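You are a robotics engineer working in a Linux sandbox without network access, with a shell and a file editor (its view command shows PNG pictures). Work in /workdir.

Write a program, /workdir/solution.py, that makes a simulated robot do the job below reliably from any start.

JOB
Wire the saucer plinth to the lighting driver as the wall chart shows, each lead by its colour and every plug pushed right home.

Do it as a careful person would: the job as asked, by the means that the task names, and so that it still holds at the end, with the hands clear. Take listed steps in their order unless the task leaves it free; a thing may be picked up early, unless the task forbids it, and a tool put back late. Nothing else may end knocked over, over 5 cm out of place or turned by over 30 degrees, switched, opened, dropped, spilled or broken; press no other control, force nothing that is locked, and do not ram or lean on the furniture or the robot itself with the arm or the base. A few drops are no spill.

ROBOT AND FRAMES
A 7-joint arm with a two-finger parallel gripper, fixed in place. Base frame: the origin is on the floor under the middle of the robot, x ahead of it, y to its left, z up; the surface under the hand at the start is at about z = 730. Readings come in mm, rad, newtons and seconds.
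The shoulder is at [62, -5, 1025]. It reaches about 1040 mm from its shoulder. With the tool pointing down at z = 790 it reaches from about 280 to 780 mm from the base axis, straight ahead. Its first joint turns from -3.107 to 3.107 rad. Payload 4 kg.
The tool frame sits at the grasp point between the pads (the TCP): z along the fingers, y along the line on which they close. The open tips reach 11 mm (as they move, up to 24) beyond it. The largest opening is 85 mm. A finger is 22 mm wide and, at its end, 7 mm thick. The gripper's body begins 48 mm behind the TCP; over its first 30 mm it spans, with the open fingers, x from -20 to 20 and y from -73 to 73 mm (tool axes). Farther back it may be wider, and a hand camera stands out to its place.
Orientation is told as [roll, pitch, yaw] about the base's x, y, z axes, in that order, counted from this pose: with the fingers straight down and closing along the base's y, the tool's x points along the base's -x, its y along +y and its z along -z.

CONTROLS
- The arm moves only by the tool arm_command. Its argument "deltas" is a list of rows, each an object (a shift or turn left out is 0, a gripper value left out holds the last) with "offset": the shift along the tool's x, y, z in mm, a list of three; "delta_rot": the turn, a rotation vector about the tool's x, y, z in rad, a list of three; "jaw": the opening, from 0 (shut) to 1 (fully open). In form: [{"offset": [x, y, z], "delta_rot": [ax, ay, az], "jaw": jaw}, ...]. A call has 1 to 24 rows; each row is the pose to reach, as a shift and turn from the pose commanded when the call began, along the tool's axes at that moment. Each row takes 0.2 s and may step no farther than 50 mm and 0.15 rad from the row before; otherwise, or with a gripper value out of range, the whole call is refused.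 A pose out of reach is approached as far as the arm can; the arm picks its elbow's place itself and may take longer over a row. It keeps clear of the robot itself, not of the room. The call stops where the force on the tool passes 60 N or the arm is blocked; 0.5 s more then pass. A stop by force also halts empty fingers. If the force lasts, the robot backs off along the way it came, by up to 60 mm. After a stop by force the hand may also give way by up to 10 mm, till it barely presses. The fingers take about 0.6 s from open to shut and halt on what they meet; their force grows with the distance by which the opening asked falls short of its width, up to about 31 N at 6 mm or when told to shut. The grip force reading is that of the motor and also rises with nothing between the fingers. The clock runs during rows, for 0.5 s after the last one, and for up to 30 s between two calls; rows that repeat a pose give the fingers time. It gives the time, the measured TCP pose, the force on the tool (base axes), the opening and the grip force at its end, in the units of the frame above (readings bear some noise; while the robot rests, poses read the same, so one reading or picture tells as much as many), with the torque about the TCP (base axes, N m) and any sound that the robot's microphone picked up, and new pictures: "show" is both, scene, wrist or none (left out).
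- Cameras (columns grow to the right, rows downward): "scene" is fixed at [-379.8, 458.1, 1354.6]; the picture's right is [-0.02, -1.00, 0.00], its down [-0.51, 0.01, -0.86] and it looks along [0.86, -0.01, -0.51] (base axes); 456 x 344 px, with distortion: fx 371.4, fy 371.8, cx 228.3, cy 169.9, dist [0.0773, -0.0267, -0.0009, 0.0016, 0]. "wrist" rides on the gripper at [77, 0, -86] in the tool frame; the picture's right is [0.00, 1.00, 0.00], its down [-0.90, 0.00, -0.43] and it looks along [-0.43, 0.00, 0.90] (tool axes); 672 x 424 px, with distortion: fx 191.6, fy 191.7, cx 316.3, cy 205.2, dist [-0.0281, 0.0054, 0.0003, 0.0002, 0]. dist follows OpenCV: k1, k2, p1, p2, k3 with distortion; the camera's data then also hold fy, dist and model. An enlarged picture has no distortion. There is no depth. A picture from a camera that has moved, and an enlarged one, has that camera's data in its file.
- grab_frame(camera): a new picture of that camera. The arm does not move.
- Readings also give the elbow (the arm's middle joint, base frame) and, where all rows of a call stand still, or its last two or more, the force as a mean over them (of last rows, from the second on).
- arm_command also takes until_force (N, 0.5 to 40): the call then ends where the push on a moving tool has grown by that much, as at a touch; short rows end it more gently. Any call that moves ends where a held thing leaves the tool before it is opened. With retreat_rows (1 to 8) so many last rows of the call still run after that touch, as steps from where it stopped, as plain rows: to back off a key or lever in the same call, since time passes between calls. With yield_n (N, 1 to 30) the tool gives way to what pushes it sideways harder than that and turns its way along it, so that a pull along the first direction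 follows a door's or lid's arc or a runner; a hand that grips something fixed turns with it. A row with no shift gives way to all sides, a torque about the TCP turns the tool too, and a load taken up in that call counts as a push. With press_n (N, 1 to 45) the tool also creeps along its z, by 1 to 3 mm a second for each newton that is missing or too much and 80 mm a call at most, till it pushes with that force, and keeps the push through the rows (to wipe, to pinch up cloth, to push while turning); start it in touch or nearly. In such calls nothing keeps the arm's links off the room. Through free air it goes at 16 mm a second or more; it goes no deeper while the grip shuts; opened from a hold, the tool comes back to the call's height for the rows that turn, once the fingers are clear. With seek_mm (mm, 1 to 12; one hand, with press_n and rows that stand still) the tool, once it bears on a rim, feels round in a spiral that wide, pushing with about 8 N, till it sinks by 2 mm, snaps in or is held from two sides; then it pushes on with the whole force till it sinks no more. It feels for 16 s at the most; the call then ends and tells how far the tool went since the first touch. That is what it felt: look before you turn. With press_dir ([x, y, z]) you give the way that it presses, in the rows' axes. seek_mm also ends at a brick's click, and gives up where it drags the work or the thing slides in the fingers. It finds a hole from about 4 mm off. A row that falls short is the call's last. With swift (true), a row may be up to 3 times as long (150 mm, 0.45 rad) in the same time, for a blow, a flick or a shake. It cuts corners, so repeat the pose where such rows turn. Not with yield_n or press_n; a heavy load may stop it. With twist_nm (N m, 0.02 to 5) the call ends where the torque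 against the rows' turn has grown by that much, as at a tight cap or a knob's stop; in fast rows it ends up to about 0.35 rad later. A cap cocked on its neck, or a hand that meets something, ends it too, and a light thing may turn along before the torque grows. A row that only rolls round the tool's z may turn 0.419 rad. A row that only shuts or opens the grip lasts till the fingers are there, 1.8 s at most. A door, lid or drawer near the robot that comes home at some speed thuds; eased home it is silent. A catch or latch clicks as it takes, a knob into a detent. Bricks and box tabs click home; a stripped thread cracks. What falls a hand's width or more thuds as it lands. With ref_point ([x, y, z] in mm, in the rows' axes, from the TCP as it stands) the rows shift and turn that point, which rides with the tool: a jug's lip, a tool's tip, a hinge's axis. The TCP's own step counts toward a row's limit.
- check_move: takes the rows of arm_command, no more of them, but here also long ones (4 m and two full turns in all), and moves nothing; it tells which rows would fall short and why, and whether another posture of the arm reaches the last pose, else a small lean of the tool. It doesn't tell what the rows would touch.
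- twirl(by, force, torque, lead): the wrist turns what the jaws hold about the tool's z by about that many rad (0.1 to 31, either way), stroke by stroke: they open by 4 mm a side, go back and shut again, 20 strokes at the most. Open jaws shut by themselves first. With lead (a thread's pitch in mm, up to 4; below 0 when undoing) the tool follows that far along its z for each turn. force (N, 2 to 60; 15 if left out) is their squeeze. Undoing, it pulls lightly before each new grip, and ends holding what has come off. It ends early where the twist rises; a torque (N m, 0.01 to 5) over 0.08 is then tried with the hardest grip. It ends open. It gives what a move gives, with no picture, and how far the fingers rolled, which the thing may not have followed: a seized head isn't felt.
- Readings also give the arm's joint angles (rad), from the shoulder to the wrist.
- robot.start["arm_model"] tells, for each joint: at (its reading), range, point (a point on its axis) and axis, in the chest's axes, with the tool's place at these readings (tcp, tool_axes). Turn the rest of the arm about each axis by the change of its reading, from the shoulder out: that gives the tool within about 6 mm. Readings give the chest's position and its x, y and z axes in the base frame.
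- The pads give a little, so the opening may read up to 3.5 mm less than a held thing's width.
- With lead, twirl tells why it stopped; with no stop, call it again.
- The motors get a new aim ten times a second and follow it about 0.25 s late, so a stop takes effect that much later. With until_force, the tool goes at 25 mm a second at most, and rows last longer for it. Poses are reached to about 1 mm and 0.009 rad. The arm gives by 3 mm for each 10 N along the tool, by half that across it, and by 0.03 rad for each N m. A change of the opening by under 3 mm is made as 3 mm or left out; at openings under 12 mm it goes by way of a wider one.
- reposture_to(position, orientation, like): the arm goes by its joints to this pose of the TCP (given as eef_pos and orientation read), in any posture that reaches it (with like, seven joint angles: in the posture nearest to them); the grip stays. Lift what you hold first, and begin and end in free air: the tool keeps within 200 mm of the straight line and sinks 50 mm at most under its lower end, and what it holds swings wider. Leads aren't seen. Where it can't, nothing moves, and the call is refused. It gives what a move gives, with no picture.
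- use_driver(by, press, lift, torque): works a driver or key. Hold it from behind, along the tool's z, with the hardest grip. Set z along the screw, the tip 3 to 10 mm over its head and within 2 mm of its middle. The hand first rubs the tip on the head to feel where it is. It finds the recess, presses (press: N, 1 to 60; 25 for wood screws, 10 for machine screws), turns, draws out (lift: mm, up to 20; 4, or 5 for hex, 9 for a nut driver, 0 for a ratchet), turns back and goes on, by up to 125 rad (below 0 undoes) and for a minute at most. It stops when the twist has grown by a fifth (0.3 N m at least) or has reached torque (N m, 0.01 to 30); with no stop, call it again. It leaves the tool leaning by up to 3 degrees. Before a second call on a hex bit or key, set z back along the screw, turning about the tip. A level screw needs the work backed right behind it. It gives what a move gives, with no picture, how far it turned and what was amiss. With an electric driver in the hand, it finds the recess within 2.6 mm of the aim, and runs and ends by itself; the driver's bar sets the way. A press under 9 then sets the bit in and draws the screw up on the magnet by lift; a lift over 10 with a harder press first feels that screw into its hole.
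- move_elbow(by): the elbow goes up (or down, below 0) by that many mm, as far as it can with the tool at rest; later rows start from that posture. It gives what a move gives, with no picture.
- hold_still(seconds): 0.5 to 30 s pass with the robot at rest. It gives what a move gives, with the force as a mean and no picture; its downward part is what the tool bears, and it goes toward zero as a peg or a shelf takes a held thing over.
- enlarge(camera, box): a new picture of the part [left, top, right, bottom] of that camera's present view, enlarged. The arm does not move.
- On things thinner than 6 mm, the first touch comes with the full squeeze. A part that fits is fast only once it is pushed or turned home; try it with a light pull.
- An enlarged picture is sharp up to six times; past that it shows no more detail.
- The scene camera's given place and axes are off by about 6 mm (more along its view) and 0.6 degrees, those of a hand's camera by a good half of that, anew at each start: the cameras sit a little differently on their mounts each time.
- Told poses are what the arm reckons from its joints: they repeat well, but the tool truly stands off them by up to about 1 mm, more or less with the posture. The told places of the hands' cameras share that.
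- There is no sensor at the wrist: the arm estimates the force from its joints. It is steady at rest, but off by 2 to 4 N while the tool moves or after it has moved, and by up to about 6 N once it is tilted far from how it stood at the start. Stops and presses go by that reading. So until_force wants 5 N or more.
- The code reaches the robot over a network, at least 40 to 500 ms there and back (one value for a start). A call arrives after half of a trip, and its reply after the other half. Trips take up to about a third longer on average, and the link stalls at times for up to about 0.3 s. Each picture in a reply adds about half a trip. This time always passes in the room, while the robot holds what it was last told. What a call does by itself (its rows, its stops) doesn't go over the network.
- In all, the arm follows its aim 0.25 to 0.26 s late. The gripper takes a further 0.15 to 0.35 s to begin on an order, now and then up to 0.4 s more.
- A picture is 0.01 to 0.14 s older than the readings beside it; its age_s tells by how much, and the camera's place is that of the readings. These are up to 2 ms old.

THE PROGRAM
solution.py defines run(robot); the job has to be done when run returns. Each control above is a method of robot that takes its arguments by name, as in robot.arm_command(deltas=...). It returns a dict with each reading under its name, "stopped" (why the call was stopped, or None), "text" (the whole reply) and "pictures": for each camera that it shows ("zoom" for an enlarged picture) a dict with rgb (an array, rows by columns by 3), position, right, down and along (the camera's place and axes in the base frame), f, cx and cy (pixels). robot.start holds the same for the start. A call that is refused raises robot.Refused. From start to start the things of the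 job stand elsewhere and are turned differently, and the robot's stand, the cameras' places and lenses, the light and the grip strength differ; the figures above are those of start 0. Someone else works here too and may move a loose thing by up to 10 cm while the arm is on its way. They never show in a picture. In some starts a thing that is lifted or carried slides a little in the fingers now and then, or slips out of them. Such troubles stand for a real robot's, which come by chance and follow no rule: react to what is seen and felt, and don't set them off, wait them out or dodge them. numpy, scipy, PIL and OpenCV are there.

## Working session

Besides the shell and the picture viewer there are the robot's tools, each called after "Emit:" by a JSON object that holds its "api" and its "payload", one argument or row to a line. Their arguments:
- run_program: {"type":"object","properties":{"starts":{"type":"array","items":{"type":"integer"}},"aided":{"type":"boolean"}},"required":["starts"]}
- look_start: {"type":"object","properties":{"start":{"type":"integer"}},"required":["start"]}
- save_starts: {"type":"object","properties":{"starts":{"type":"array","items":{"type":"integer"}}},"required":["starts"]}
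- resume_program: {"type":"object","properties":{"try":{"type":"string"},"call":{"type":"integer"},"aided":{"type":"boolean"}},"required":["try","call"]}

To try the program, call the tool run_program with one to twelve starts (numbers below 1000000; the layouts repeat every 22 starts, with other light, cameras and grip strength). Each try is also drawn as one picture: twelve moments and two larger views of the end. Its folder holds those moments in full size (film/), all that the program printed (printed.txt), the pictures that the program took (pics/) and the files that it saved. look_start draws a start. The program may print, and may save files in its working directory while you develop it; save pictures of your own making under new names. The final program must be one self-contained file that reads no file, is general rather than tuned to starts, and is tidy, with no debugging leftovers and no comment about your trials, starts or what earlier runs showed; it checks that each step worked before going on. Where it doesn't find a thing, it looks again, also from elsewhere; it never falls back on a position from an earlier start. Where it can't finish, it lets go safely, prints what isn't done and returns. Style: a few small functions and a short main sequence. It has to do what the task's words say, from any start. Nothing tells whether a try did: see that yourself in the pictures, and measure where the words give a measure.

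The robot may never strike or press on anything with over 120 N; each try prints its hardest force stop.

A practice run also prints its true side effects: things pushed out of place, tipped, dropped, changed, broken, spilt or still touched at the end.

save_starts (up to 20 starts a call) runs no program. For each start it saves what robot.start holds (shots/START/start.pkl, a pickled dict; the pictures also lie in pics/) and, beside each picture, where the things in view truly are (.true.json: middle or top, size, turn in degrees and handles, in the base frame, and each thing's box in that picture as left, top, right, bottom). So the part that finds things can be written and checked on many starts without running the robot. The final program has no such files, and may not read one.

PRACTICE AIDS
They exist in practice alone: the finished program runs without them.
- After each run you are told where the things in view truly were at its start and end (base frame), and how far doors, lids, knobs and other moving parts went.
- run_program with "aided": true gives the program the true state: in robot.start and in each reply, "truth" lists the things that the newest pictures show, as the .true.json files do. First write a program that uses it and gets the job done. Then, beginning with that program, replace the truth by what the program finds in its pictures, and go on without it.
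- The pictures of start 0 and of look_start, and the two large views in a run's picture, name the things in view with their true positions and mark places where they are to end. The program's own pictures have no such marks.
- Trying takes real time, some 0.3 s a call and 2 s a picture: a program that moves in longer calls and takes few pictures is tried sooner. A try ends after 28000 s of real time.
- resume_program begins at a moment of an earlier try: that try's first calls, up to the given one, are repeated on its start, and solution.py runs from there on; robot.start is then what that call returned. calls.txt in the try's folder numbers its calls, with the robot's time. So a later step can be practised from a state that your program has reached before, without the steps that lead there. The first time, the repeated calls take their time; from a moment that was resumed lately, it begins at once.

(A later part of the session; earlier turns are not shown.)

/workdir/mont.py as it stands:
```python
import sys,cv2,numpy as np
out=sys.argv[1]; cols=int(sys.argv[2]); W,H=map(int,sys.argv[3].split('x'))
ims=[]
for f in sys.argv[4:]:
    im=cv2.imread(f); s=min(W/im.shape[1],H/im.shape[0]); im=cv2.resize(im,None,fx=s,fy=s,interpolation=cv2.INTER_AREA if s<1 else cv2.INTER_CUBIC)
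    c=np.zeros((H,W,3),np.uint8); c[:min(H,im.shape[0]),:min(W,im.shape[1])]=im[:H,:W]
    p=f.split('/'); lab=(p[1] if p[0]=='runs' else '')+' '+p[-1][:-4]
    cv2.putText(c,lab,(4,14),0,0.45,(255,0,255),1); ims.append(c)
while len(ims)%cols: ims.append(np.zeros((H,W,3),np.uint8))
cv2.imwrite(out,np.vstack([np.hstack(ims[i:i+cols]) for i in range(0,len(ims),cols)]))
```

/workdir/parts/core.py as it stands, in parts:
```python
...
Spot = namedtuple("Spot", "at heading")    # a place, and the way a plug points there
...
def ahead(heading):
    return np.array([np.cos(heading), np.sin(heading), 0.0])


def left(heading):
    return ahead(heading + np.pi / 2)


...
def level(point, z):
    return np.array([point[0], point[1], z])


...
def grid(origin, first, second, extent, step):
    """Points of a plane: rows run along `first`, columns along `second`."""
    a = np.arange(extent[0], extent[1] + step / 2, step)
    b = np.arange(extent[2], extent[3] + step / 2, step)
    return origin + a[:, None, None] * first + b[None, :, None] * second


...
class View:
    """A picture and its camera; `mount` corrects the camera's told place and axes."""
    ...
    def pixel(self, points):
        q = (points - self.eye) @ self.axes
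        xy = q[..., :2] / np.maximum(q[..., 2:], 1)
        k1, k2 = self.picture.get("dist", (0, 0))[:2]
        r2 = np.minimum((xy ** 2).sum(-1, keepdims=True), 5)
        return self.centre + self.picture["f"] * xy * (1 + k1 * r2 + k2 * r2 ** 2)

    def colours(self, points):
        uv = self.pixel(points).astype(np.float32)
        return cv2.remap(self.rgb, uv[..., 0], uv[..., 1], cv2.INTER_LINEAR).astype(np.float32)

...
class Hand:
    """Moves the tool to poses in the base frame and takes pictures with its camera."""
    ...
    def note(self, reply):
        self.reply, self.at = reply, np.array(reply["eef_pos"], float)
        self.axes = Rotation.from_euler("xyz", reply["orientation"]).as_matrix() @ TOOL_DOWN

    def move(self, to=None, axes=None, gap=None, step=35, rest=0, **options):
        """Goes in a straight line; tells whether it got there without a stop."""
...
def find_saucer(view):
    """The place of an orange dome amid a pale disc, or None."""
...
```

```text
  . 7 21.4 [303.9, 513.6, 841.7] [0.002, -0.345, 1.333] F [0.3, -1.7, 0.0] w 85.2 0.0 q4567 [1.726, -2.065, -0.707, -0.618] 
  . 9 24.1 [294.2, 568.6, 851.0] [0.0, -0.213, 0.784] F [-0.7, -2.0, 1.3] w 85.2 0.0 q4567 [1.365, -2.251, -1.023, -1.025] 
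  . 11 26.0 [238.9, 579.4, 842.0] [0.004, -0.352, 0.232] F [0.1, -0.8, 0.9] w 85.2 0.1 q4567 [1.374, -2.222, -1.059, -1.778] 
  . 13 29.7 [484.4, 334.5, 841.7] [-0.002, -0.354, 1.335] F [2.2, -2.7, -0.2] w 85.2 0.2 q4567 [1.744, -1.946, -0.929, -0.152] 
  . 15 32.4 [475.1, 388.3, 852.2] [0.002, -0.208, 0.782] F [-0.3, -2.0, -0.6] w 85.2 0.0 q4567 [1.562, -2.049, -1.056, -0.757] 
  . 17 34.4 [419.0, 399.0, 842.1] [-0.002, -0.353, 0.234] F [0.9, -0.5, -0.1] w 85.2 0.1 q4567 [1.773, -1.902, -0.955, -1.693] 
CAL 30 [-0.11  3.29 -3.44] [-0.19 -0.1   0.02] rms 0.26 [(array([332.7, 606.7, 757. ]), np.float64(44.9)), (array([513.7, 425.9, 757. ]), np.float64(44.9))]
  . 19 36.6 [324.4, 417.3, 989.7] [0.003, -0.003, 0.782] F [0.0, -1.2, 0.8] w 85.2 0.2 q4567 [1.384, -2.365, -1.494, -0.84] 
  . 23 39.7 [211.4, 610.5, 816.2] [-0.002, -0.209, 0.576] F [1.1, -1.4, 1.3] w 30.5 0.1 q4567 [1.267, -2.053, -1.173, -1.461] 
  . 25 41.5 [279.3, 552.0, 816.1] [-0.004, -0.21, 0.733] F [0.2, -1.3, 0.1] w 30.5 0.1 q4567 [1.466, -2.005, -1.079, -1.272] 
  . 27 43.2 [360.7, 464.0, 815.9] [0.005, -0.209, 1.103] F [0.3, -0.9, 1.2] w 30.5 0.0 q4567 [1.653, -1.965, -0.986, -0.759] 
  . 29 44.8 [430.4, 372.7, 816.4] [0.0, -0.213, 0.801] F [0.2, -1.3, 0.6] w 30.5 0.1 q4567 [1.759, -1.963, -0.923, -0.92] 
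  . 31 46.7 [512.3, 348.1, 815.6] [0.005, -0.209, 1.363] F [-0.6, -0.9, 1.7] w 30.5 0.1 q4567 [1.515, -2.019, -1.087, -0.009] 
  . 33 48.1 [512.3, 348.2, 866.0] [0.002, -0.208, 1.362] F [0.5, -1.3, -0.7] w 30.5 0.1 q4567 [1.473, -2.096, -1.166, 0.03]

start 13: the program crashed; ended at 3 s after 3 calls; force stops 0; side effects: none; picture: runs/007_start13/film.png
truly, at the start (base frame, mm): green lead middle [333.0, 513.0, 733.0]; green plug middle [457.0, 502.0, 736.0], turned -104.0 degrees; green plug middle [447.0, 464.0, 736.0], turned -104.0 degrees; red lead middle [355.0, 303.0, 733.0]; red plug middle [465.0, 362.0, 736.0], turned -69.0 degrees; red plug middle [476.0, 324.0, 736.0], turned -74.0 degrees; white lead middle [330.0, 258.0, 733.0]; white plug middle [453.0, 265.0, 736.0], turned -91.0 degrees; white plug middle [453.0, 227.0, 736.0], turned -96.0 degrees; blue lead middle [339.0, 142.0, 732.0]; blue plug middle [462.0, 162.0, 736.0], turned -90.0 degrees; blue plug middle [462.0, 122.0, 736.0], turned -90.0 degrees; yellow lead middle [399.0, 33.0, 732.0]; yellow plug middle [523.0, 36.0, 736.0], turned -98.0 degrees; yellow plug middle [518.0, -3.0, 736.0], turned -98.0 degrees; spacer middle [425.0, -110.0, 743.0], turned -90.0 degrees
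truly, at the end (base frame, mm): green lead middle [333.0, 513.0, 733.0]; green plug middle [457.0, 502.0, 736.0], turned -104.0 degrees; green plug middle [447.0, 464.0, 736.0], turned -104.0 degrees; red lead middle [355.0, 303.0, 733.0]; red plug middle [465.0, 362.0, 736.0], turned -69.0 degrees; red plug middle [476.0, 324.0, 736.0], turned -74.0 degrees; white lead middle [330.0, 258.0, 733.0]; white plug middle [453.0, 265.0, 736.0], turned -91.0 degrees; white plug middle [453.0, 227.0, 736.0], turned -96.0 degrees; blue lead middle [339.0, 142.0, 732.0]; blue plug middle [462.0, 162.0, 736.0], turned -90.0 degrees; blue plug middle [462.0, 122.0, 736.0], turned -90.0 degrees; yellow lead middle [399.0, 33.0, 732.0]; yellow plug middle [523.0, 36.0, 736.0], turned -98.0 degrees; yellow plug middle [518.0, -3.0, 736.0], turned -98.0 degrees; spacer middle [425.0, -110.0, 743.0], turned -90.0 degrees
  . 1 1.8 [420.5, 90.4, 1039.6] [0.0, 0.0, -0.001] F [0.2, -0.4, 0.4] w 85.2 0.1 q4567 [1.724, -0.661, 1.587, -2.58] 
Traceback (most recent call last):
  File "solution.py", line 302, in run
    _run(spy)
    ~~~~^^^^^
  File "solution.py", line 258, in run
    hand.boxes = driver, plinth = survey(hand)
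                                  ~~~~~~^^^^^^
  File "solution.py", line 248, in survey
    hand.flip_wrist(heading)
    ~~~~~~~~~~~~~~~^^^^^^^^^
  File "solution.py", line 153, in flip_wrist
    raise Stuck("the wrist cannot take its working posture")
<run_path>.Stuck: the wrist cannot take its working posture

start 15: the program ran to its end; ended at 45 s after 33 calls; force stops 0; side effects: none; picture: runs/007_start15/film.png
truly, at the start (base frame, mm): green lead middle [118.0, 454.0, 734.0]; green plug middle [184.0, 558.0, 736.0], turned -40.0 degrees; green plug middle [215.0, 533.0, 737.0], turned -42.0 degrees; red lead middle [136.0, 568.0, 733.0]; red plug middle [197.0, 676.0, 736.0], turned -38.0 degrees; red plug middle [229.0, 651.0, 736.0], turned -39.0 degrees; white lead middle [183.0, 517.0, 733.0]; white plug middle [295.0, 572.0, 736.0], turned -73.0 degrees; white plug middle [306.0, 534.0, 736.0], turned -73.0 degrees; blue lead middle [246.0, 431.0, 732.0]; blue plug middle [345.0, 507.0, 736.0], turned -62.0 degrees; blue plug middle [363.0, 471.0, 736.0], turned -62.0 degrees; yellow lead middle [308.0, 205.0, 731.0]; yellow plug middle [332.0, 327.0, 736.0], turned -21.0 degrees; yellow plug middle [370.0, 312.0, 736.0], turned -21.0 degrees
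truly, at the end (base frame, mm): green lead middle [118.0, 454.0, 734.0]; green plug middle [184.0, 558.0, 736.0], turned -40.0 degrees; green plug middle [215.0, 533.0, 737.0], turned -42.0 degrees; red lead middle [136.0, 568.0, 733.0]; red plug middle [197.0, 676.0, 736.0], turned -38.0 degrees; red plug middle [229.0, 651.0, 736.0], turned -39.0 degrees; white lead middle [183.0, 517.0, 733.0]; white plug middle [295.0, 572.0, 736.0], turned -73.0 degrees; white plug middle [306.0, 534.0, 736.0], turned -73.0 degrees; blue lead middle [246.0, 431.0, 732.0]; blue plug middle [345.0, 507.0, 736.0], turned -62.0 degrees; blue plug middle [363.0, 471.0, 736.0], turned -62.0 degrees; yellow lead middle [308.0, 205.0, 731.0]; yellow plug middle [332.0, 327.0, 736.0], turned -21.0 degrees; yellow plug middle [370.0, 312.0, 736.0], turned -21.0 degrees; spacer middle [474.0, 177.0, 743.0], turned -45.0 degrees
  . 1 2.0 [290.6, 315.8, 1040.3] [0.006, 0.003, 0.0] F [-0.7, 0.7, 1.0] w 85.3 0.1 q4567 [1.642, -0.03, 1.29, 2.236] 
  . 2 11.9 [290.8, 316.9, 1039.9] [0.0, 0.003, 0.829] F [0.4, 2.5, 0.8] w 85.3 0.2 q4567 [1.614, -2.971, -1.309, -0.288] 
  . 3 13.8 [327.1, 355.6, 907.0] [-0.002, -0.45, 0.831] F [-0.3, 0.8, 1.0] w 85.3 0.0 q4567 [2.176, -2.339, -0.326, -0.899] 
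  . 5 16.9 [125.8, 539.2, 907.9] [-0.002, -0.447, 0.792] F [-0.4, -0.3, 1.7] w 85.3 0.0 q4567 [1.754, -2.25, -0.78, -1.52] 
  . 7 19.3 [239.7, 585.3, 842.5] [-0.004, -0.349, 1.34] F [1.3, 0.8, -0.1] w 85.3 0.1 q4567 [1.58, -2.142, -0.73, -0.675] 
  . 9 21.9 [230.2, 639.9, 852.7] [0.0, -0.211, 0.791] F [-0.4, -0.1, -0.7] w 85.3 0.0 q4567 [1.129, -2.33, -1.107, -1.021] 
  . 11 23.6 [175.4, 650.7, 842.2] [-0.004, -0.353, 0.241] F [-0.5, 0.3, 0.1] w 85.3 0.0 q4567 [1.054, -2.314, -1.201, -1.71] 
  . 13 27.2 [422.6, 405.2, 842.3] [-0.004, -0.353, 1.344] F [-0.6, 1.3, 0.8] w 85.3 0.0 q4567 [1.773, -2.04, -0.757, -0.298] 
  . 15 29.6 [412.6, 459.3, 852.4] [-0.002, -0.209, 0.794] F [-0.3, -0.4, 0.3] w 85.3 0.1 q4567 [1.524, -2.185, -0.972, -0.829] 
  . 17 31.3 [356.4, 469.0, 841.9] [-0.002, -0.352, 0.239] F [0.3, -0.2, -0.3] w 85.3 0.1 q4567 [1.667, -2.082, -0.913, -1.712] 
CAL 30 [3.21 1.24 1.9 ] [-0.24 -0.04  0.08] rms 0.29 [(array([262.7, 677.3, 757. ]), np.float64(45.2)), (array([444. , 496.6, 757. ]), np.float64(45.1))]
  . 19 33.4 [254.8, 487.3, 990.2] [0.0, 0.0, 0.789] F [0.5, 0.7, 1.1] w 85.3 0.1 q4567 [1.26, -2.482, -1.464, -0.881] 
  . 23 36.2 [200.4, 577.1, 816.1] [0.0, -0.206, 0.874] F [0.7, 1.0, -0.9] w 29.6 0.1 q4567 [1.466, -2.129, -0.986, -1.204] 
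  . 25 37.6 [212.2, 695.1, 816.0] [0.0, -0.201, 0.906] F [-0.4, -0.4, 1.1] w 29.6 0.1 q4567 [0.883, -2.173, -1.21, -0.904] 
  . 27 39.4 [320.8, 578.5, 817.0] [0.003, -0.209, 0.295] F [0.3, 1.5, -0.2] w 29.6 0.0 q4567 [1.225, -2.225, -1.105, -1.468] 
  . 29 40.7 [367.7, 518.9, 817.0] [0.0, -0.209, 0.487] F [-0.6, 0.9, 0.2] w 29.6 0.1 q4567 [1.419, -2.182, -0.988, -1.253] 
  . 31 43.5 [341.1, 350.5, 815.6] [-0.005, -0.21, 1.205] F [0.1, 0.2, 1.4] w 29.6 0.0 q4567 [2.005, -2.021, -0.716, -0.661] 
  . 33 44.5 [341.2, 349.9, 865.8] [-0.005, -0.211, 1.205] F [0.2, 1.0, -0.1] w 29.6 0.0 q4567 [1.957, -2.15, -0.836, -0.559]

start 19: the program ran to its end; ended at 63 s after 42 calls; force stops 0; side effects: none; picture: runs/007_start19/film.png
truly, at the start (base frame, mm): green lead middle [375.0, 404.0, 733.0]; green plug middle [494.0, 363.0, 736.0], turned -128.0 degrees; green plug middle [470.0, 331.0, 736.0], turned -128.0 degrees; red lead middle [355.0, 183.0, 733.0]; red plug middle [454.0, 257.0, 736.0], turned -65.0 degrees; red plug middle [474.0, 223.0, 736.0], turned -65.0 degrees; white lead middle [311.0, 153.0, 734.0]; white plug middle [431.0, 152.0, 737.0], turned -100.0 degrees; white plug middle [433.0, 112.0, 736.0], turned -100.0 degrees; blue lead middle [341.0, -12.0, 732.0]; blue plug middle [444.0, 57.0, 736.0], turned -65.0 degrees; blue plug middle [461.0, 21.0, 736.0], turned -65.0 degrees; yellow lead middle [450.0, -108.0, 732.0]; yellow plug middle [570.0, -142.0, 736.0], turned -115.0 degrees; yellow plug middle [553.0, -178.0, 736.0], turned -115.0 degrees
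truly, at the end (base frame, mm): green lead middle [375.0, 404.0, 733.0]; green plug middle [494.0, 363.0, 736.0], turned -128.0 degrees; green plug middle [470.0, 331.0, 736.0], turned -128.0 degrees; red lead middle [355.0, 183.0, 733.0]; red plug middle [454.0, 257.0, 736.0], turned -65.0 degrees; red plug middle [474.0, 223.0, 736.0], turned -65.0 degrees; white lead middle [311.0, 153.0, 734.0]; white plug middle [431.0, 152.0, 737.0], turned -100.0 degrees; white plug middle [433.0, 112.0, 736.0], turned -100.0 degrees; blue lead middle [341.0, -12.0, 732.0]; blue plug middle [444.0, 57.0, 736.0], turned -65.0 degrees; blue plug middle [461.0, 21.0, 736.0], turned -65.0 degrees; yellow lead middle [450.0, -108.0, 732.0]; yellow plug middle [570.0, -142.0, 736.0], turned -115.0 degrees; yellow plug middle [553.0, -178.0, 736.0], turned -115.0 degrees; red gear middle [500.0, -280.0, 754.0], turned -90.0 degrees
93.6, -21.2, 907.1] [0.001, -0.452, -0.051] F [0.1, 0.5, -0.8] w 85.3 0.0 q4567 [2.517, 2.562, -0.182, 0.646] 
  . 5 19.4 [433.1, -23.1, 947.0] [0.002, -0.45, -0.052] F [-0.8, 1.0, -0.3] w 85.3 0.1 q4567 [2.339, 2.864, -0.365, 0.339] 
  . 7 22.3 [410.3, -137.8, 906.9] [0.0, -0.45, 0.349] F [-0.1, 1.3, 0.5] w 85.3 0.0 q4567 [2.269, 2.149, -0.735, 1.923] 
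  . 9 23.8 [448.5, -123.9, 946.8] [-0.003, -0.449, 0.347] F [0.9, -0.9, 0.3] w 85.3 0.0 q4567 [2.14, 2.318, -0.766, 1.606] 
  . 11 26.9 [423.2, 93.4, 907.0] [-0.003, -0.454, -0.454] F [-0.1, 0.6, -1.0] w 85.3 0.1 q4567 [2.288, 2.313, -0.595, 0.021] 
  . 13 30.4 [372.7, 249.8, 906.6] [-0.005, -0.449, 0.01] F [-0.5, 0.7, -0.2] w 85.3 0.1 q4567 [2.225, 1.923, -1.173, 0.452] 
  . 15 32.5 [487.1, 199.3, 841.3] [0.005, -0.346, 0.559] F [0.3, 2.5, -0.3] w 85.3 0.0 q4567 [2.107, 1.759, -0.895, 1.398] 
  . 17 34.7 [518.2, 246.1, 852.1] [-0.005, -0.211, 0.005] F [0.0, 0.9, -2.0] w 85.3 0.1 q4567 [1.761, 1.977, -1.171, 0.398] 
  . 19 36.8 [487.2, 293.5, 841.8] [-0.005, -0.352, -0.544] F [0.6, 0.3, -0.2] w 85.3 0.2 q4567 [1.707, 2.012, -1.227, -0.398] 
  . 21 40.3 [488.8, -57.5, 842.4] [-0.003, -0.352, 0.564] F [-0.2, 1.6, -0.5] w 85.3 0.1 q4567 [2.122, 2.225, -0.515, 1.717] 
  . 23 42.4 [521.3, -9.8, 852.7] [-0.003, -0.211, 0.011] F [-0.4, 0.3, -0.1] w 85.3 0.1 q4567 [1.986, 2.309, -0.682, 0.808] 
  . 25 44.5 [488.4, 36.8, 842.4] [0.0, -0.353, -0.543] F [0.4, 0.7, 0.0] w 85.3 0.1 q4567 [2.161, 2.194, -0.501, 0.162] 
CAL 30 [-4.18  0.89  3.97] [-0.03 -0.03  0.08] rms 0.32 [(array([564.6, 242. , 757. ]), np.float64(0.3)), (array([565. , -13.9, 757. ]), np.float64(0.3))]
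  . 27 47.1 [425.0, 112.8, 990.1] [-0.002, 0.0, 0.0] F [-1.0, 0.1, -1.4] w 85.3 0.1 q4567 [1.805, 2.707, -1.239, 0.195] 
  . 31 50.7 [513.7, 347.6, 815.3] [-0.005, -0.211, -0.663] F [-0.1, 0.1, -0.3] w 29.6 0.1 q4567 [1.417, 2.26, -1.155, -0.784] 
  . 33 53.6 [476.0, 267.4, 816.4] [0.0, -0.211, 0.44] F [-0.4, 0.8, 0.4] w 29.6 0.1 q4567 [1.906, 2.238, -0.658, 0.658] 
  . 35 55.8 [455.4, 147.0, 817.1] [0.005, -0.21, -0.178] F [0.0, 0.7, -1.8] w 29.6 0.0 q4567 [2.119, 2.157, -0.62, 0.351] 
  . 37 58.0 [466.5, 67.7, 816.0] [0.0, -0.211, 0.438] F [-0.3, 1.1, -0.8] w 29.6 0.0 q4567 [2.166, 2.138, -0.538, 1.286] 
  . 39 60.9 [591.8, -153.4, 816.0] [0.002, -0.209, -0.434] F [-0.8, 1.2, 0.7] w 29.6 0.1 q4567 [1.695, 2.135, -0.867, 0.628] 
  . 41 62.5 [592.6, -153.0, 866.3] [0.002, -0.211, -0.433] F [-0.8, 0.7, -0.6] w 29.6 0.1 q4567 [1.651, 2.232, -0.96, 0.553]
```

```bash
cd /workdir; A=($(ls runs/007_start19/pics/*_zoom.png)); B=($(ls runs/007_start3/pics/*_zoom.png)); python3 mont.py my/m.png 3 500x316 ${A[@]:0:6} ${B[@]:0:3}; cat runs/007_start2/calls.txt
```

```text
1 2.7 s arm_command
```

View /workdir/my/m.png

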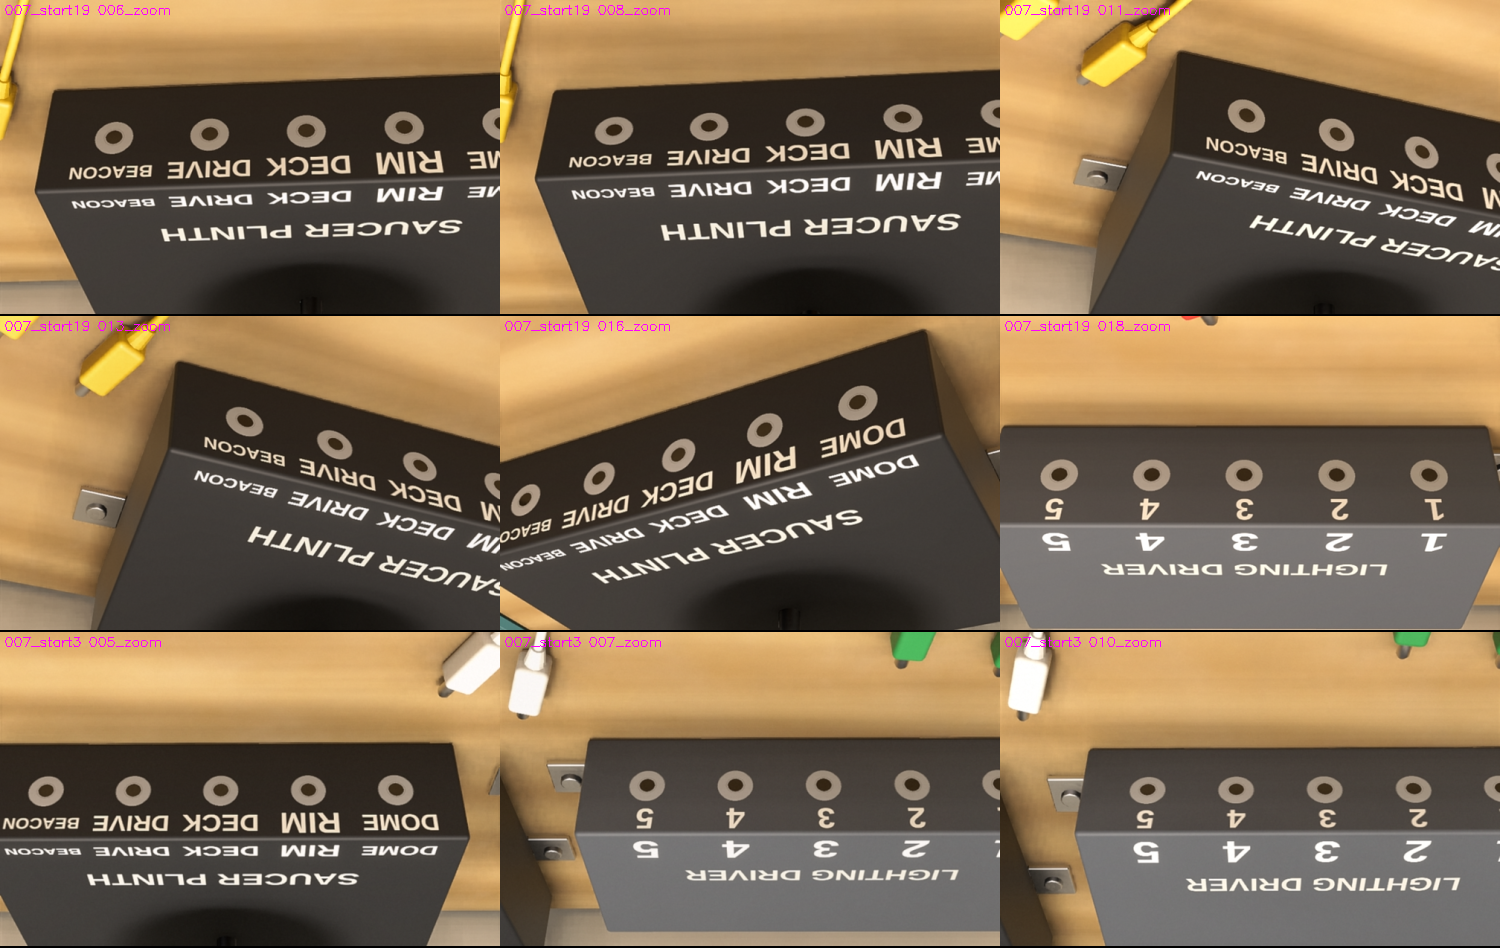

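```bash
cd /workdir && cat > parts/flip.py <<'EOF'


def run(robot):
    hand = Hand(robot)
    saucer = find_saucer(View(hand.robot.start["pictures"]["scene"]))
    heading = np.arctan2(saucer[1], saucer[0]-60)
    for reach, z in ((370,1040),(420,1040),(420,1100),(470,1040)):
        place = level(reach * ahead(heading)+[60,0,0], z)
        hand.move(place, gap=85)
        for side in (-1, 1):
            like = [heading+0.45*side, 0.45, 0.8 * side, 1.55, 2.8 * side, -1.3, 0.4*side]
            try:
                hand.note(robot.reposture_to(position=list(place), orientation=[0, 0, heading], like=like))
                print('OK',reach,z,side,hand.reply['joint angles'],hand.reply['time_s']); return
            except robot.Refused as e:
                print(reach,z,side,hand.reply['joint angles'],str(e)[:300])
EOF
cat parts/core.py parts/flip.py > solution.py
```

```text
(no output)
```

Emit:
{"api": "run_program", "payload": {
  "starts": [2,13,14]
}}

```text
start 2: the program ran to its end; ended at 14 s after 3 calls; force stops 0; side effects: none; picture: runs/008_start2/film.png
truly, at the start (base frame, mm): green lead middle [372.0, 344.0, 733.0]; green plug middle [497.0, 338.0, 736.0], turned -102.0 degrees; green plug middle [488.0, 299.0, 736.0], turned -102.0 degrees; red lead middle [342.0, 185.0, 733.0]; red plug middle [467.0, 209.0, 736.0], turned -88.0 degrees; red plug middle [461.0, 173.0, 736.0], turned -87.0 degrees; white lead middle [361.0, 133.0, 733.0]; white plug middle [486.0, 135.0, 736.0], turned -97.0 degrees; white plug middle [480.0, 95.0, 736.0], turned -102.0 degrees; blue lead middle [321.0, 43.0, 732.0]; blue plug middle [446.0, 37.0, 736.0], turned -102.0 degrees; blue plug middle [437.0, -2.0, 736.0], turned -102.0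 degrees; yellow lead middle [341.0, -56.0, 732.0]; yellow plug middle [464.0, -68.0, 736.0], turned -104.0 degrees; yellow plug middle [454.0, -106.0, 736.0], turned -104.0 degrees; crew cabin middle [440.0, 523.0, 775.0], turned -90.0 degrees
truly, at the end (base frame, mm): green lead middle [372.0, 344.0, 733.0]; green plug middle [497.0, 338.0, 736.0], turned -102.0 degrees; green plug middle [488.0, 299.0, 736.0], turned -102.0 degrees; red lead middle [342.0, 185.0, 733.0]; red plug middle [467.0, 209.0, 736.0], turned -88.0 degrees; red plug middle [461.0, 173.0, 736.0], turned -87.0 degrees; white lead middle [361.0, 133.0, 733.0]; white plug middle [486.0, 135.0, 736.0], turned -97.0 degrees; white plug middle [480.0, 95.0, 736.0], turned -102.0 degrees; blue lead middle [321.0, 43.0, 732.0]; blue plug middle [446.0, 37.0, 736.0], turned -102.0 degrees; blue plug middle [437.0, -2.0, 736.0], turned -102.0 degrees; yellow lead middle [341.0, -56.0, 732.0]; yellow plug middle [464.0, -68.0, 736.0], turned -104.0 degrees; yellow plug middle [454.0, -106.0, 736.0], turned -104.0 degrees; spacer middle [425.0, -260.0, 743.0], turned -90.0 degrees
370 1040 -1 [-0.433, 0.197, -0.499, 1.684, 0.096, 1.283, 3.06] it found no way there; nothing moved
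OK 370 1040 1 [0.682, 0.197, 0.853, 1.719, 2.986, -1.295, 0.19] 14.1

start 13: the program ran to its end; ended at 18 s after 5 calls; force stops 0; side effects: none; picture: runs/008_start13/film.png
truly, at the start (base frame, mm): green lead middle [333.0, 513.0, 733.0]; green plug middle [457.0, 502.0, 736.0], turned -104.0 degrees; green plug middle [447.0, 464.0, 736.0], turned -104.0 degrees; red lead middle [355.0, 303.0, 733.0]; red plug middle [465.0, 362.0, 736.0], turned -69.0 degrees; red plug middle [476.0, 324.0, 736.0], turned -74.0 degrees; white lead middle [330.0, 258.0, 733.0]; white plug middle [453.0, 265.0, 736.0], turned -91.0 degrees; white plug middle [453.0, 227.0, 736.0], turned -96.0 degrees; blue lead middle [339.0, 142.0, 732.0]; blue plug middle [462.0, 162.0, 736.0], turned -90.0 degrees; blue plug middle [462.0, 122.0, 736.0], turned -90.0 degrees; yellow lead middle [399.0, 33.0, 732.0]; yellow plug middle [523.0, 36.0, 736.0], turned -98.0 degrees; yellow plug middle [518.0, -3.0, 736.0], turned -98.0 degrees; spacer middle [425.0, -110.0, 743.0], turned -90.0 degrees
truly, at the end (base frame, mm): green lead middle [333.0, 513.0, 733.0]; green plug middle [457.0, 502.0, 736.0], turned -104.0 degrees; green plug middle [447.0, 464.0, 736.0], turned -104.0 degrees; red lead middle [355.0, 303.0, 733.0]; red plug middle [465.0, 362.0, 736.0], turned -69.0 degrees; red plug middle [476.0, 324.0, 736.0], turned -74.0 degrees; white lead middle [330.0, 258.0, 733.0]; white plug middle [453.0, 265.0, 736.0], turned -91.0 degrees; white plug middle [453.0, 227.0, 736.0], turned -96.0 degrees; blue lead middle [339.0, 142.0, 732.0]; blue plug middle [462.0, 162.0, 736.0], turned -90.0 degrees; blue plug middle [462.0, 122.0, 736.0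], turned -90.0 degrees; yellow lead middle [399.0, 33.0, 732.0]; yellow plug middle [523.0, 36.0, 736.0], turned -98.0 degrees; yellow plug middle [518.0, -3.0, 736.0], turned -98.0 degrees; spacer middle [425.0, -110.0, 743.0], turned -90.0 degrees
370 1040 -1 [1.265, 0.677, 1.789, 1.726, -0.656, 1.581, -2.571] it found no way there; nothing moved
370 1040 1 [1.265, 0.677, 1.789, 1.726, -0.656, 1.581, -2.571] it found no way there; nothing moved
OK 420 1040 -1 [-0.333, 0.384, -0.815, 1.532, -2.854, -1.347, -0.281] 17.9

start 14: the program ran to its end; ended at 18 s after 2 calls; force stops 0; side effects: none; picture: runs/008_start14/film.png
truly, at the start (base frame, mm): green lead middle [377.0, 280.0, 733.0]; green plug middle [499.0, 304.0, 736.0], turned -88.0 degrees; green plug middle [500.0, 264.0, 736.0], turned -88.0 degrees; red lead middle [358.0, 211.0, 733.0]; red plug middle [482.0, 214.0, 736.0], turned -97.0 degrees; red plug middle [477.0, 175.0, 736.0], turned -97.0 degrees; white lead middle [346.0, 8.0, 733.0]; white plug middle [451.0, 77.0, 736.0], turned -66.0 degrees; white plug middle [466.0, 40.0, 736.0], turned -67.0 degrees; blue lead middle [319.0, 30.0, 734.0]; blue plug middle [436.0, -15.0, 737.0], turned -122.0 degrees; blue plug middle [413.0, -53.0, 737.0], turned -119.0 degrees; yellow lead middle [337.0, -190.0, 732.0]; yellow plug middle [436.0, -116.0, 736.0], turned -62.0 degrees; yellow plug middle [455.0, -151.0, 736.0], turned -62.0 degrees; spacer middle [425.0, -310.0, 743.0], turned -90.0 degrees
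truly, at the end (base frame, mm): green lead middle [377.0, 280.0, 733.0]; green plug middle [499.0, 304.0, 736.0], turned -88.0 degrees; green plug middle [500.0, 264.0, 736.0], turned -88.0 degrees; red lead middle [358.0, 211.0, 733.0]; red plug middle [482.0, 214.0, 736.0], turned -97.0 degrees; red plug middle [477.0, 175.0, 736.0], turned -97.0 degrees; white lead middle [346.0, 8.0, 733.0]; white plug middle [451.0, 77.0, 736.0], turned -66.0 degrees; white plug middle [466.0, 40.0, 736.0], turned -67.0 degrees; blue lead middle [319.0, 30.0, 734.0]; blue plug middle [436.0, -15.0, 737.0], turned -122.0 degrees; blue plug middle [413.0, -53.0, 737.0], turned -119.0 degrees; yellow lead middle [337.0, -190.0, 732.0]; yellow plug middle [436.0, -116.0, 736.0], turned -62.0 degrees; yellow plug middle [455.0, -151.0, 736.0], turned -62.0 degrees; spacer middle [425.0, -310.0, 743.0], turned -90.0 degrees
OK 370 1040 -1 [-0.724, 0.253, -0.82, 1.677, -2.946, -1.299, -0.209] 17.7
```

```bash
cd /workdir && cat > load.py <<'EOF'
import pickle,glob,json,cv2,numpy as np
np.set_printoptions(precision=2,suppress=True,linewidth=200)
def load(run):
    L=pickle.load(open(f'{run}/log.pkl','rb'))
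    files=sorted(f for f in glob.glob(f'{run}/pics/*.json') if '.true' not in f and '/000_' not in f)
    byc={}
    for f in files: byc.setdefault(f.split('_')[-1][:-5],[]).append(f)
    for l in L:
        f=byc[l['cam']].pop(0); l['file']=f[:-5]+'.png'
    return L
def pic(l):
    return dict(l['pic'],rgb=cv2.imread(l['file'])[:,:,::-1].copy())
def things(l):
    T=l['truth']
    return (T['things'] if isinstance(T,dict) else T) or []
def tile(ims,cols,out,scale=1):
    H=max(i.shape[0] for i in ims); W=max(i.shape[1] for i in ims)
    ims=[np.pad(np.clip(i,0,255).astype(np.uint8),((0,H-i.shape[0]+2),(0,W-i.shape[1]+2),(0,0))) for i in ims]
    while len(ims)%cols: ims.append(ims[0]*0)
    m=np.vstack([np.hstack(ims[i:i+cols]) for i in range(0,len(ims),cols)])[:,:,::-1]
    cv2.imwrite(out,cv2.resize(m,None,fx=scale,fy=scale,interpolation=cv2.INTER_AREA) if scale!=1 else m)
EOF
cat > t3.py <<'EOF'
from load import *
import sys; sys.path.insert(0,'parts')
from core import *
ims=[]
for s in (0,1,3,4,5,6,7,9,15,19):
    L=load(f'runs/007_start{s}')
    o=[l for l in L if l['tag']=='over']
    d,p=[Spot(*b) for b in o[0]['hand']['boxes']]
    h=d.heading; mid=level((d.at+p.at)/2,736.5)
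    P=grid(mid,-ahead(h),-left(h),(-20,300,-400,400),1.3)
    a,b=[View(pic(l),l['hand']['mount']).colours(P) for l in o]
    a[:,:a.shape[1]//2]=b[:,:a.shape[1]//2]
    ims.append(a)
tile(ims,3,'my/m.png')
EOF
python3 t3.py
```

```text
(no output)
```

View /workdir/my/m.png

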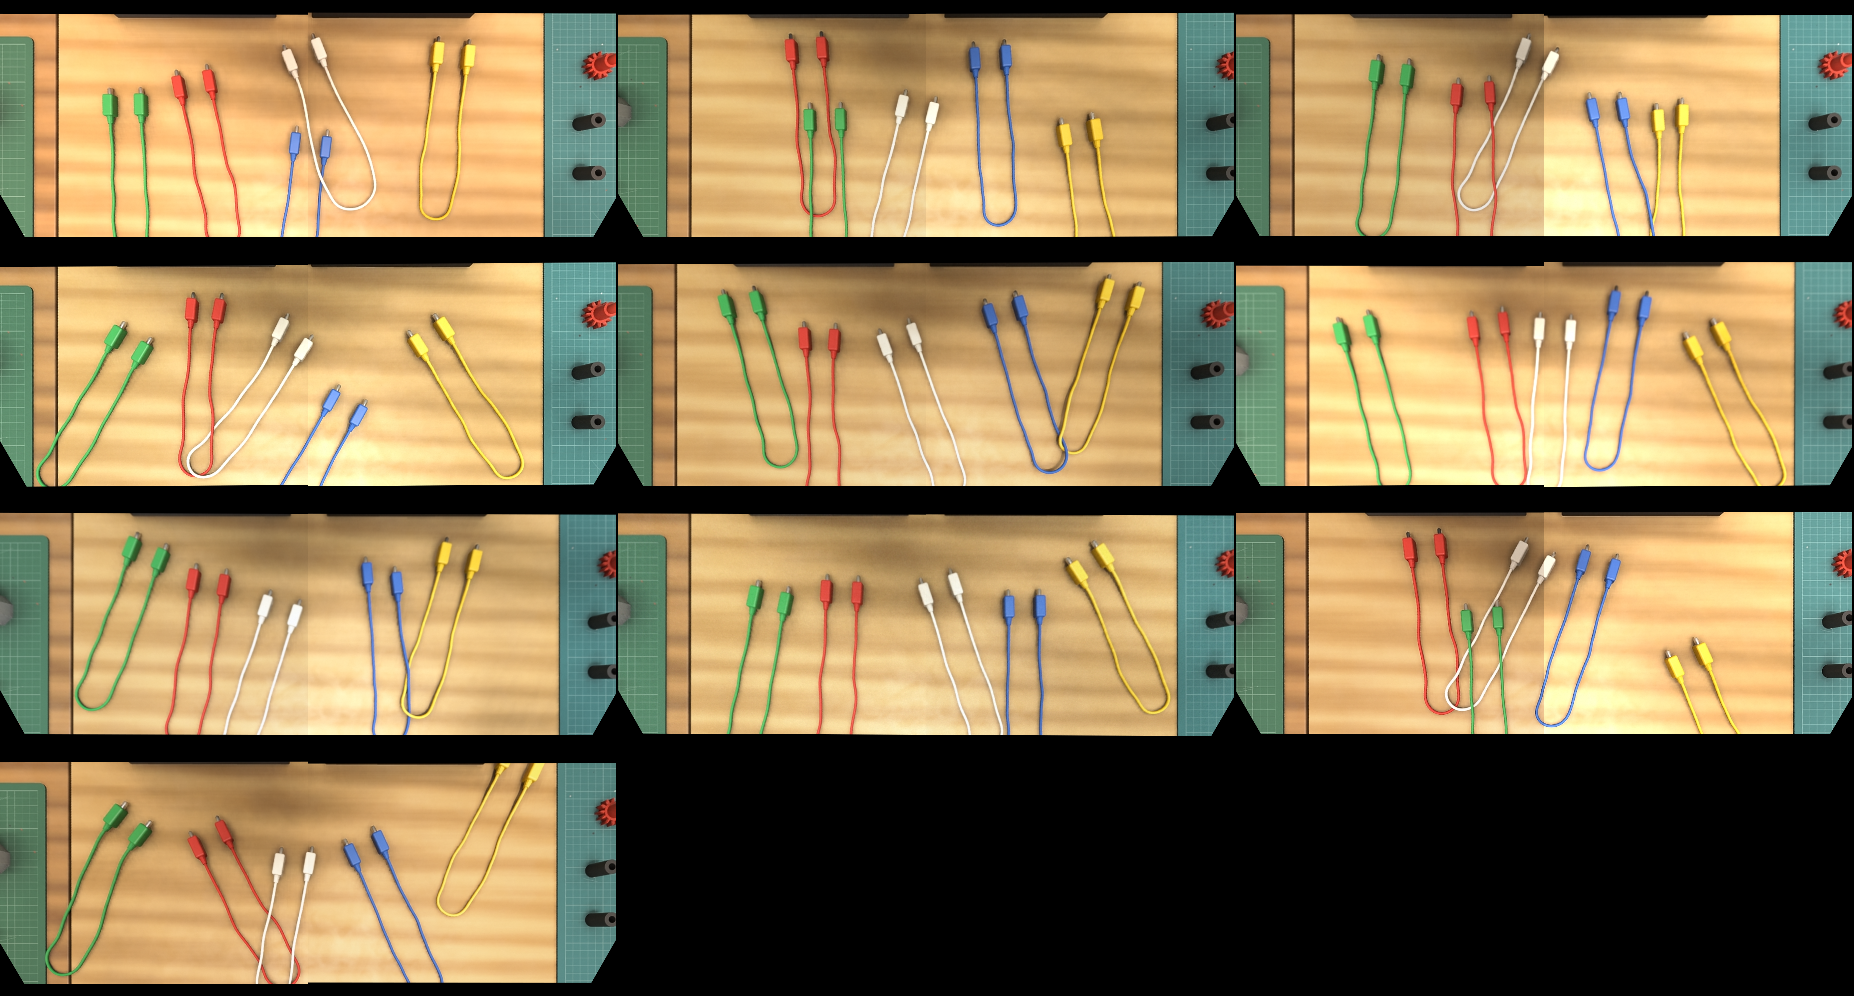

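```bash
cd /workdir && cat > t4.py <<'EOF'
from load import *
import sys; sys.path.insert(0,'parts')
from core import *
ims=[]
for s in (0,1,3,4,5,6,7,9,15,19):
    L=load(f'runs/007_start{s}')
    for l in L:
        if l['tag']=='near' and l['cam']=='zoom':
            ims.append(cv2.resize(pic(l)['rgb'],None,fx=0.3,fy=0.3,interpolation=cv2.INTER_AREA))
    o=[l for l in L if l['tag']=='over']
    out={}
    for l in o:
        v=View(pic(l),l['hand']['mount'])
        for t in things(l):
            if 'plug' in t['name']:
                c=np.array(t['centre'])+[0,0,6]; uv=v.pixel(c)
                if 10<uv[0]<660 and 10<uv[1]<410:
                    col=v.colours(grid(c,ahead(0),left(0),(-2,2,-2,2),1)).mean((0,1))
                    bg=np.median(v.colours(grid(c,ahead(0),left(0),(-30,30,-30,30),2)).reshape(-1,3),0)
                    out[t['name'][:3]]=(col.astype(int).tolist(),bg.astype(int).tolist())
    print(s,out['whi'],out['yel'],out['red'][0],out['gre'][0],out['blu'][0])
tile(ims,10,'my/m.png')
EOF
python3 t4.py
```

```text
0 ([254, 251, 222], [180, 131, 81]) ([254, 249, 108], [235, 175, 105]) [254, 84, 68] [105, 212, 110] [126, 159, 236]
1 ([243, 238, 221], [177, 141, 90]) ([253, 212, 67], [194, 154, 92]) [209, 67, 54] [88, 177, 95] [79, 119, 193]
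3 ([214, 202, 182], [138, 107, 69]) ([254, 254, 104], [242, 194, 117]) [195, 64, 53] [74, 165, 86] [113, 159, 247]
4 ([254, 254, 233], [188, 152, 98]) ([254, 254, 100], [230, 186, 116]) [228, 76, 62] [95, 209, 111] [141, 179, 254]
5 ([231, 223, 203], [161, 128, 82]) ([243, 210, 70], [191, 150, 89]) [213, 71, 58] [77, 177, 91] [75, 112, 184]
6 ([254, 254, 228], [187, 144, 93]) ([254, 229, 70], [219, 170, 104]) [223, 73, 60] [104, 226, 118] [94, 139, 228]
7 ([249, 251, 250], [200, 165, 116]) ([254, 217, 66], [183, 148, 90]) [214, 73, 63] [78, 181, 98] [90, 136, 225]
9 ([245, 240, 223], [176, 143, 93]) ([248, 235, 103], [207, 168, 105]) [214, 75, 63] [88, 192, 104] [91, 135, 215]
15 ([233, 215, 193], [151, 115, 74]) ([254, 254, 95], [243, 189, 116]) [215, 67, 55] [89, 173, 95] [100, 144, 234]Traceback (most recent call last):
  File "/workdir/t4.py", line 21, in <module>
    print(s,out['whi'],out['yel'],out['red'][0],out['gre'][0],out['blu'][0])
                       ~~~^^^^^^^
KeyError: 'yel'
```

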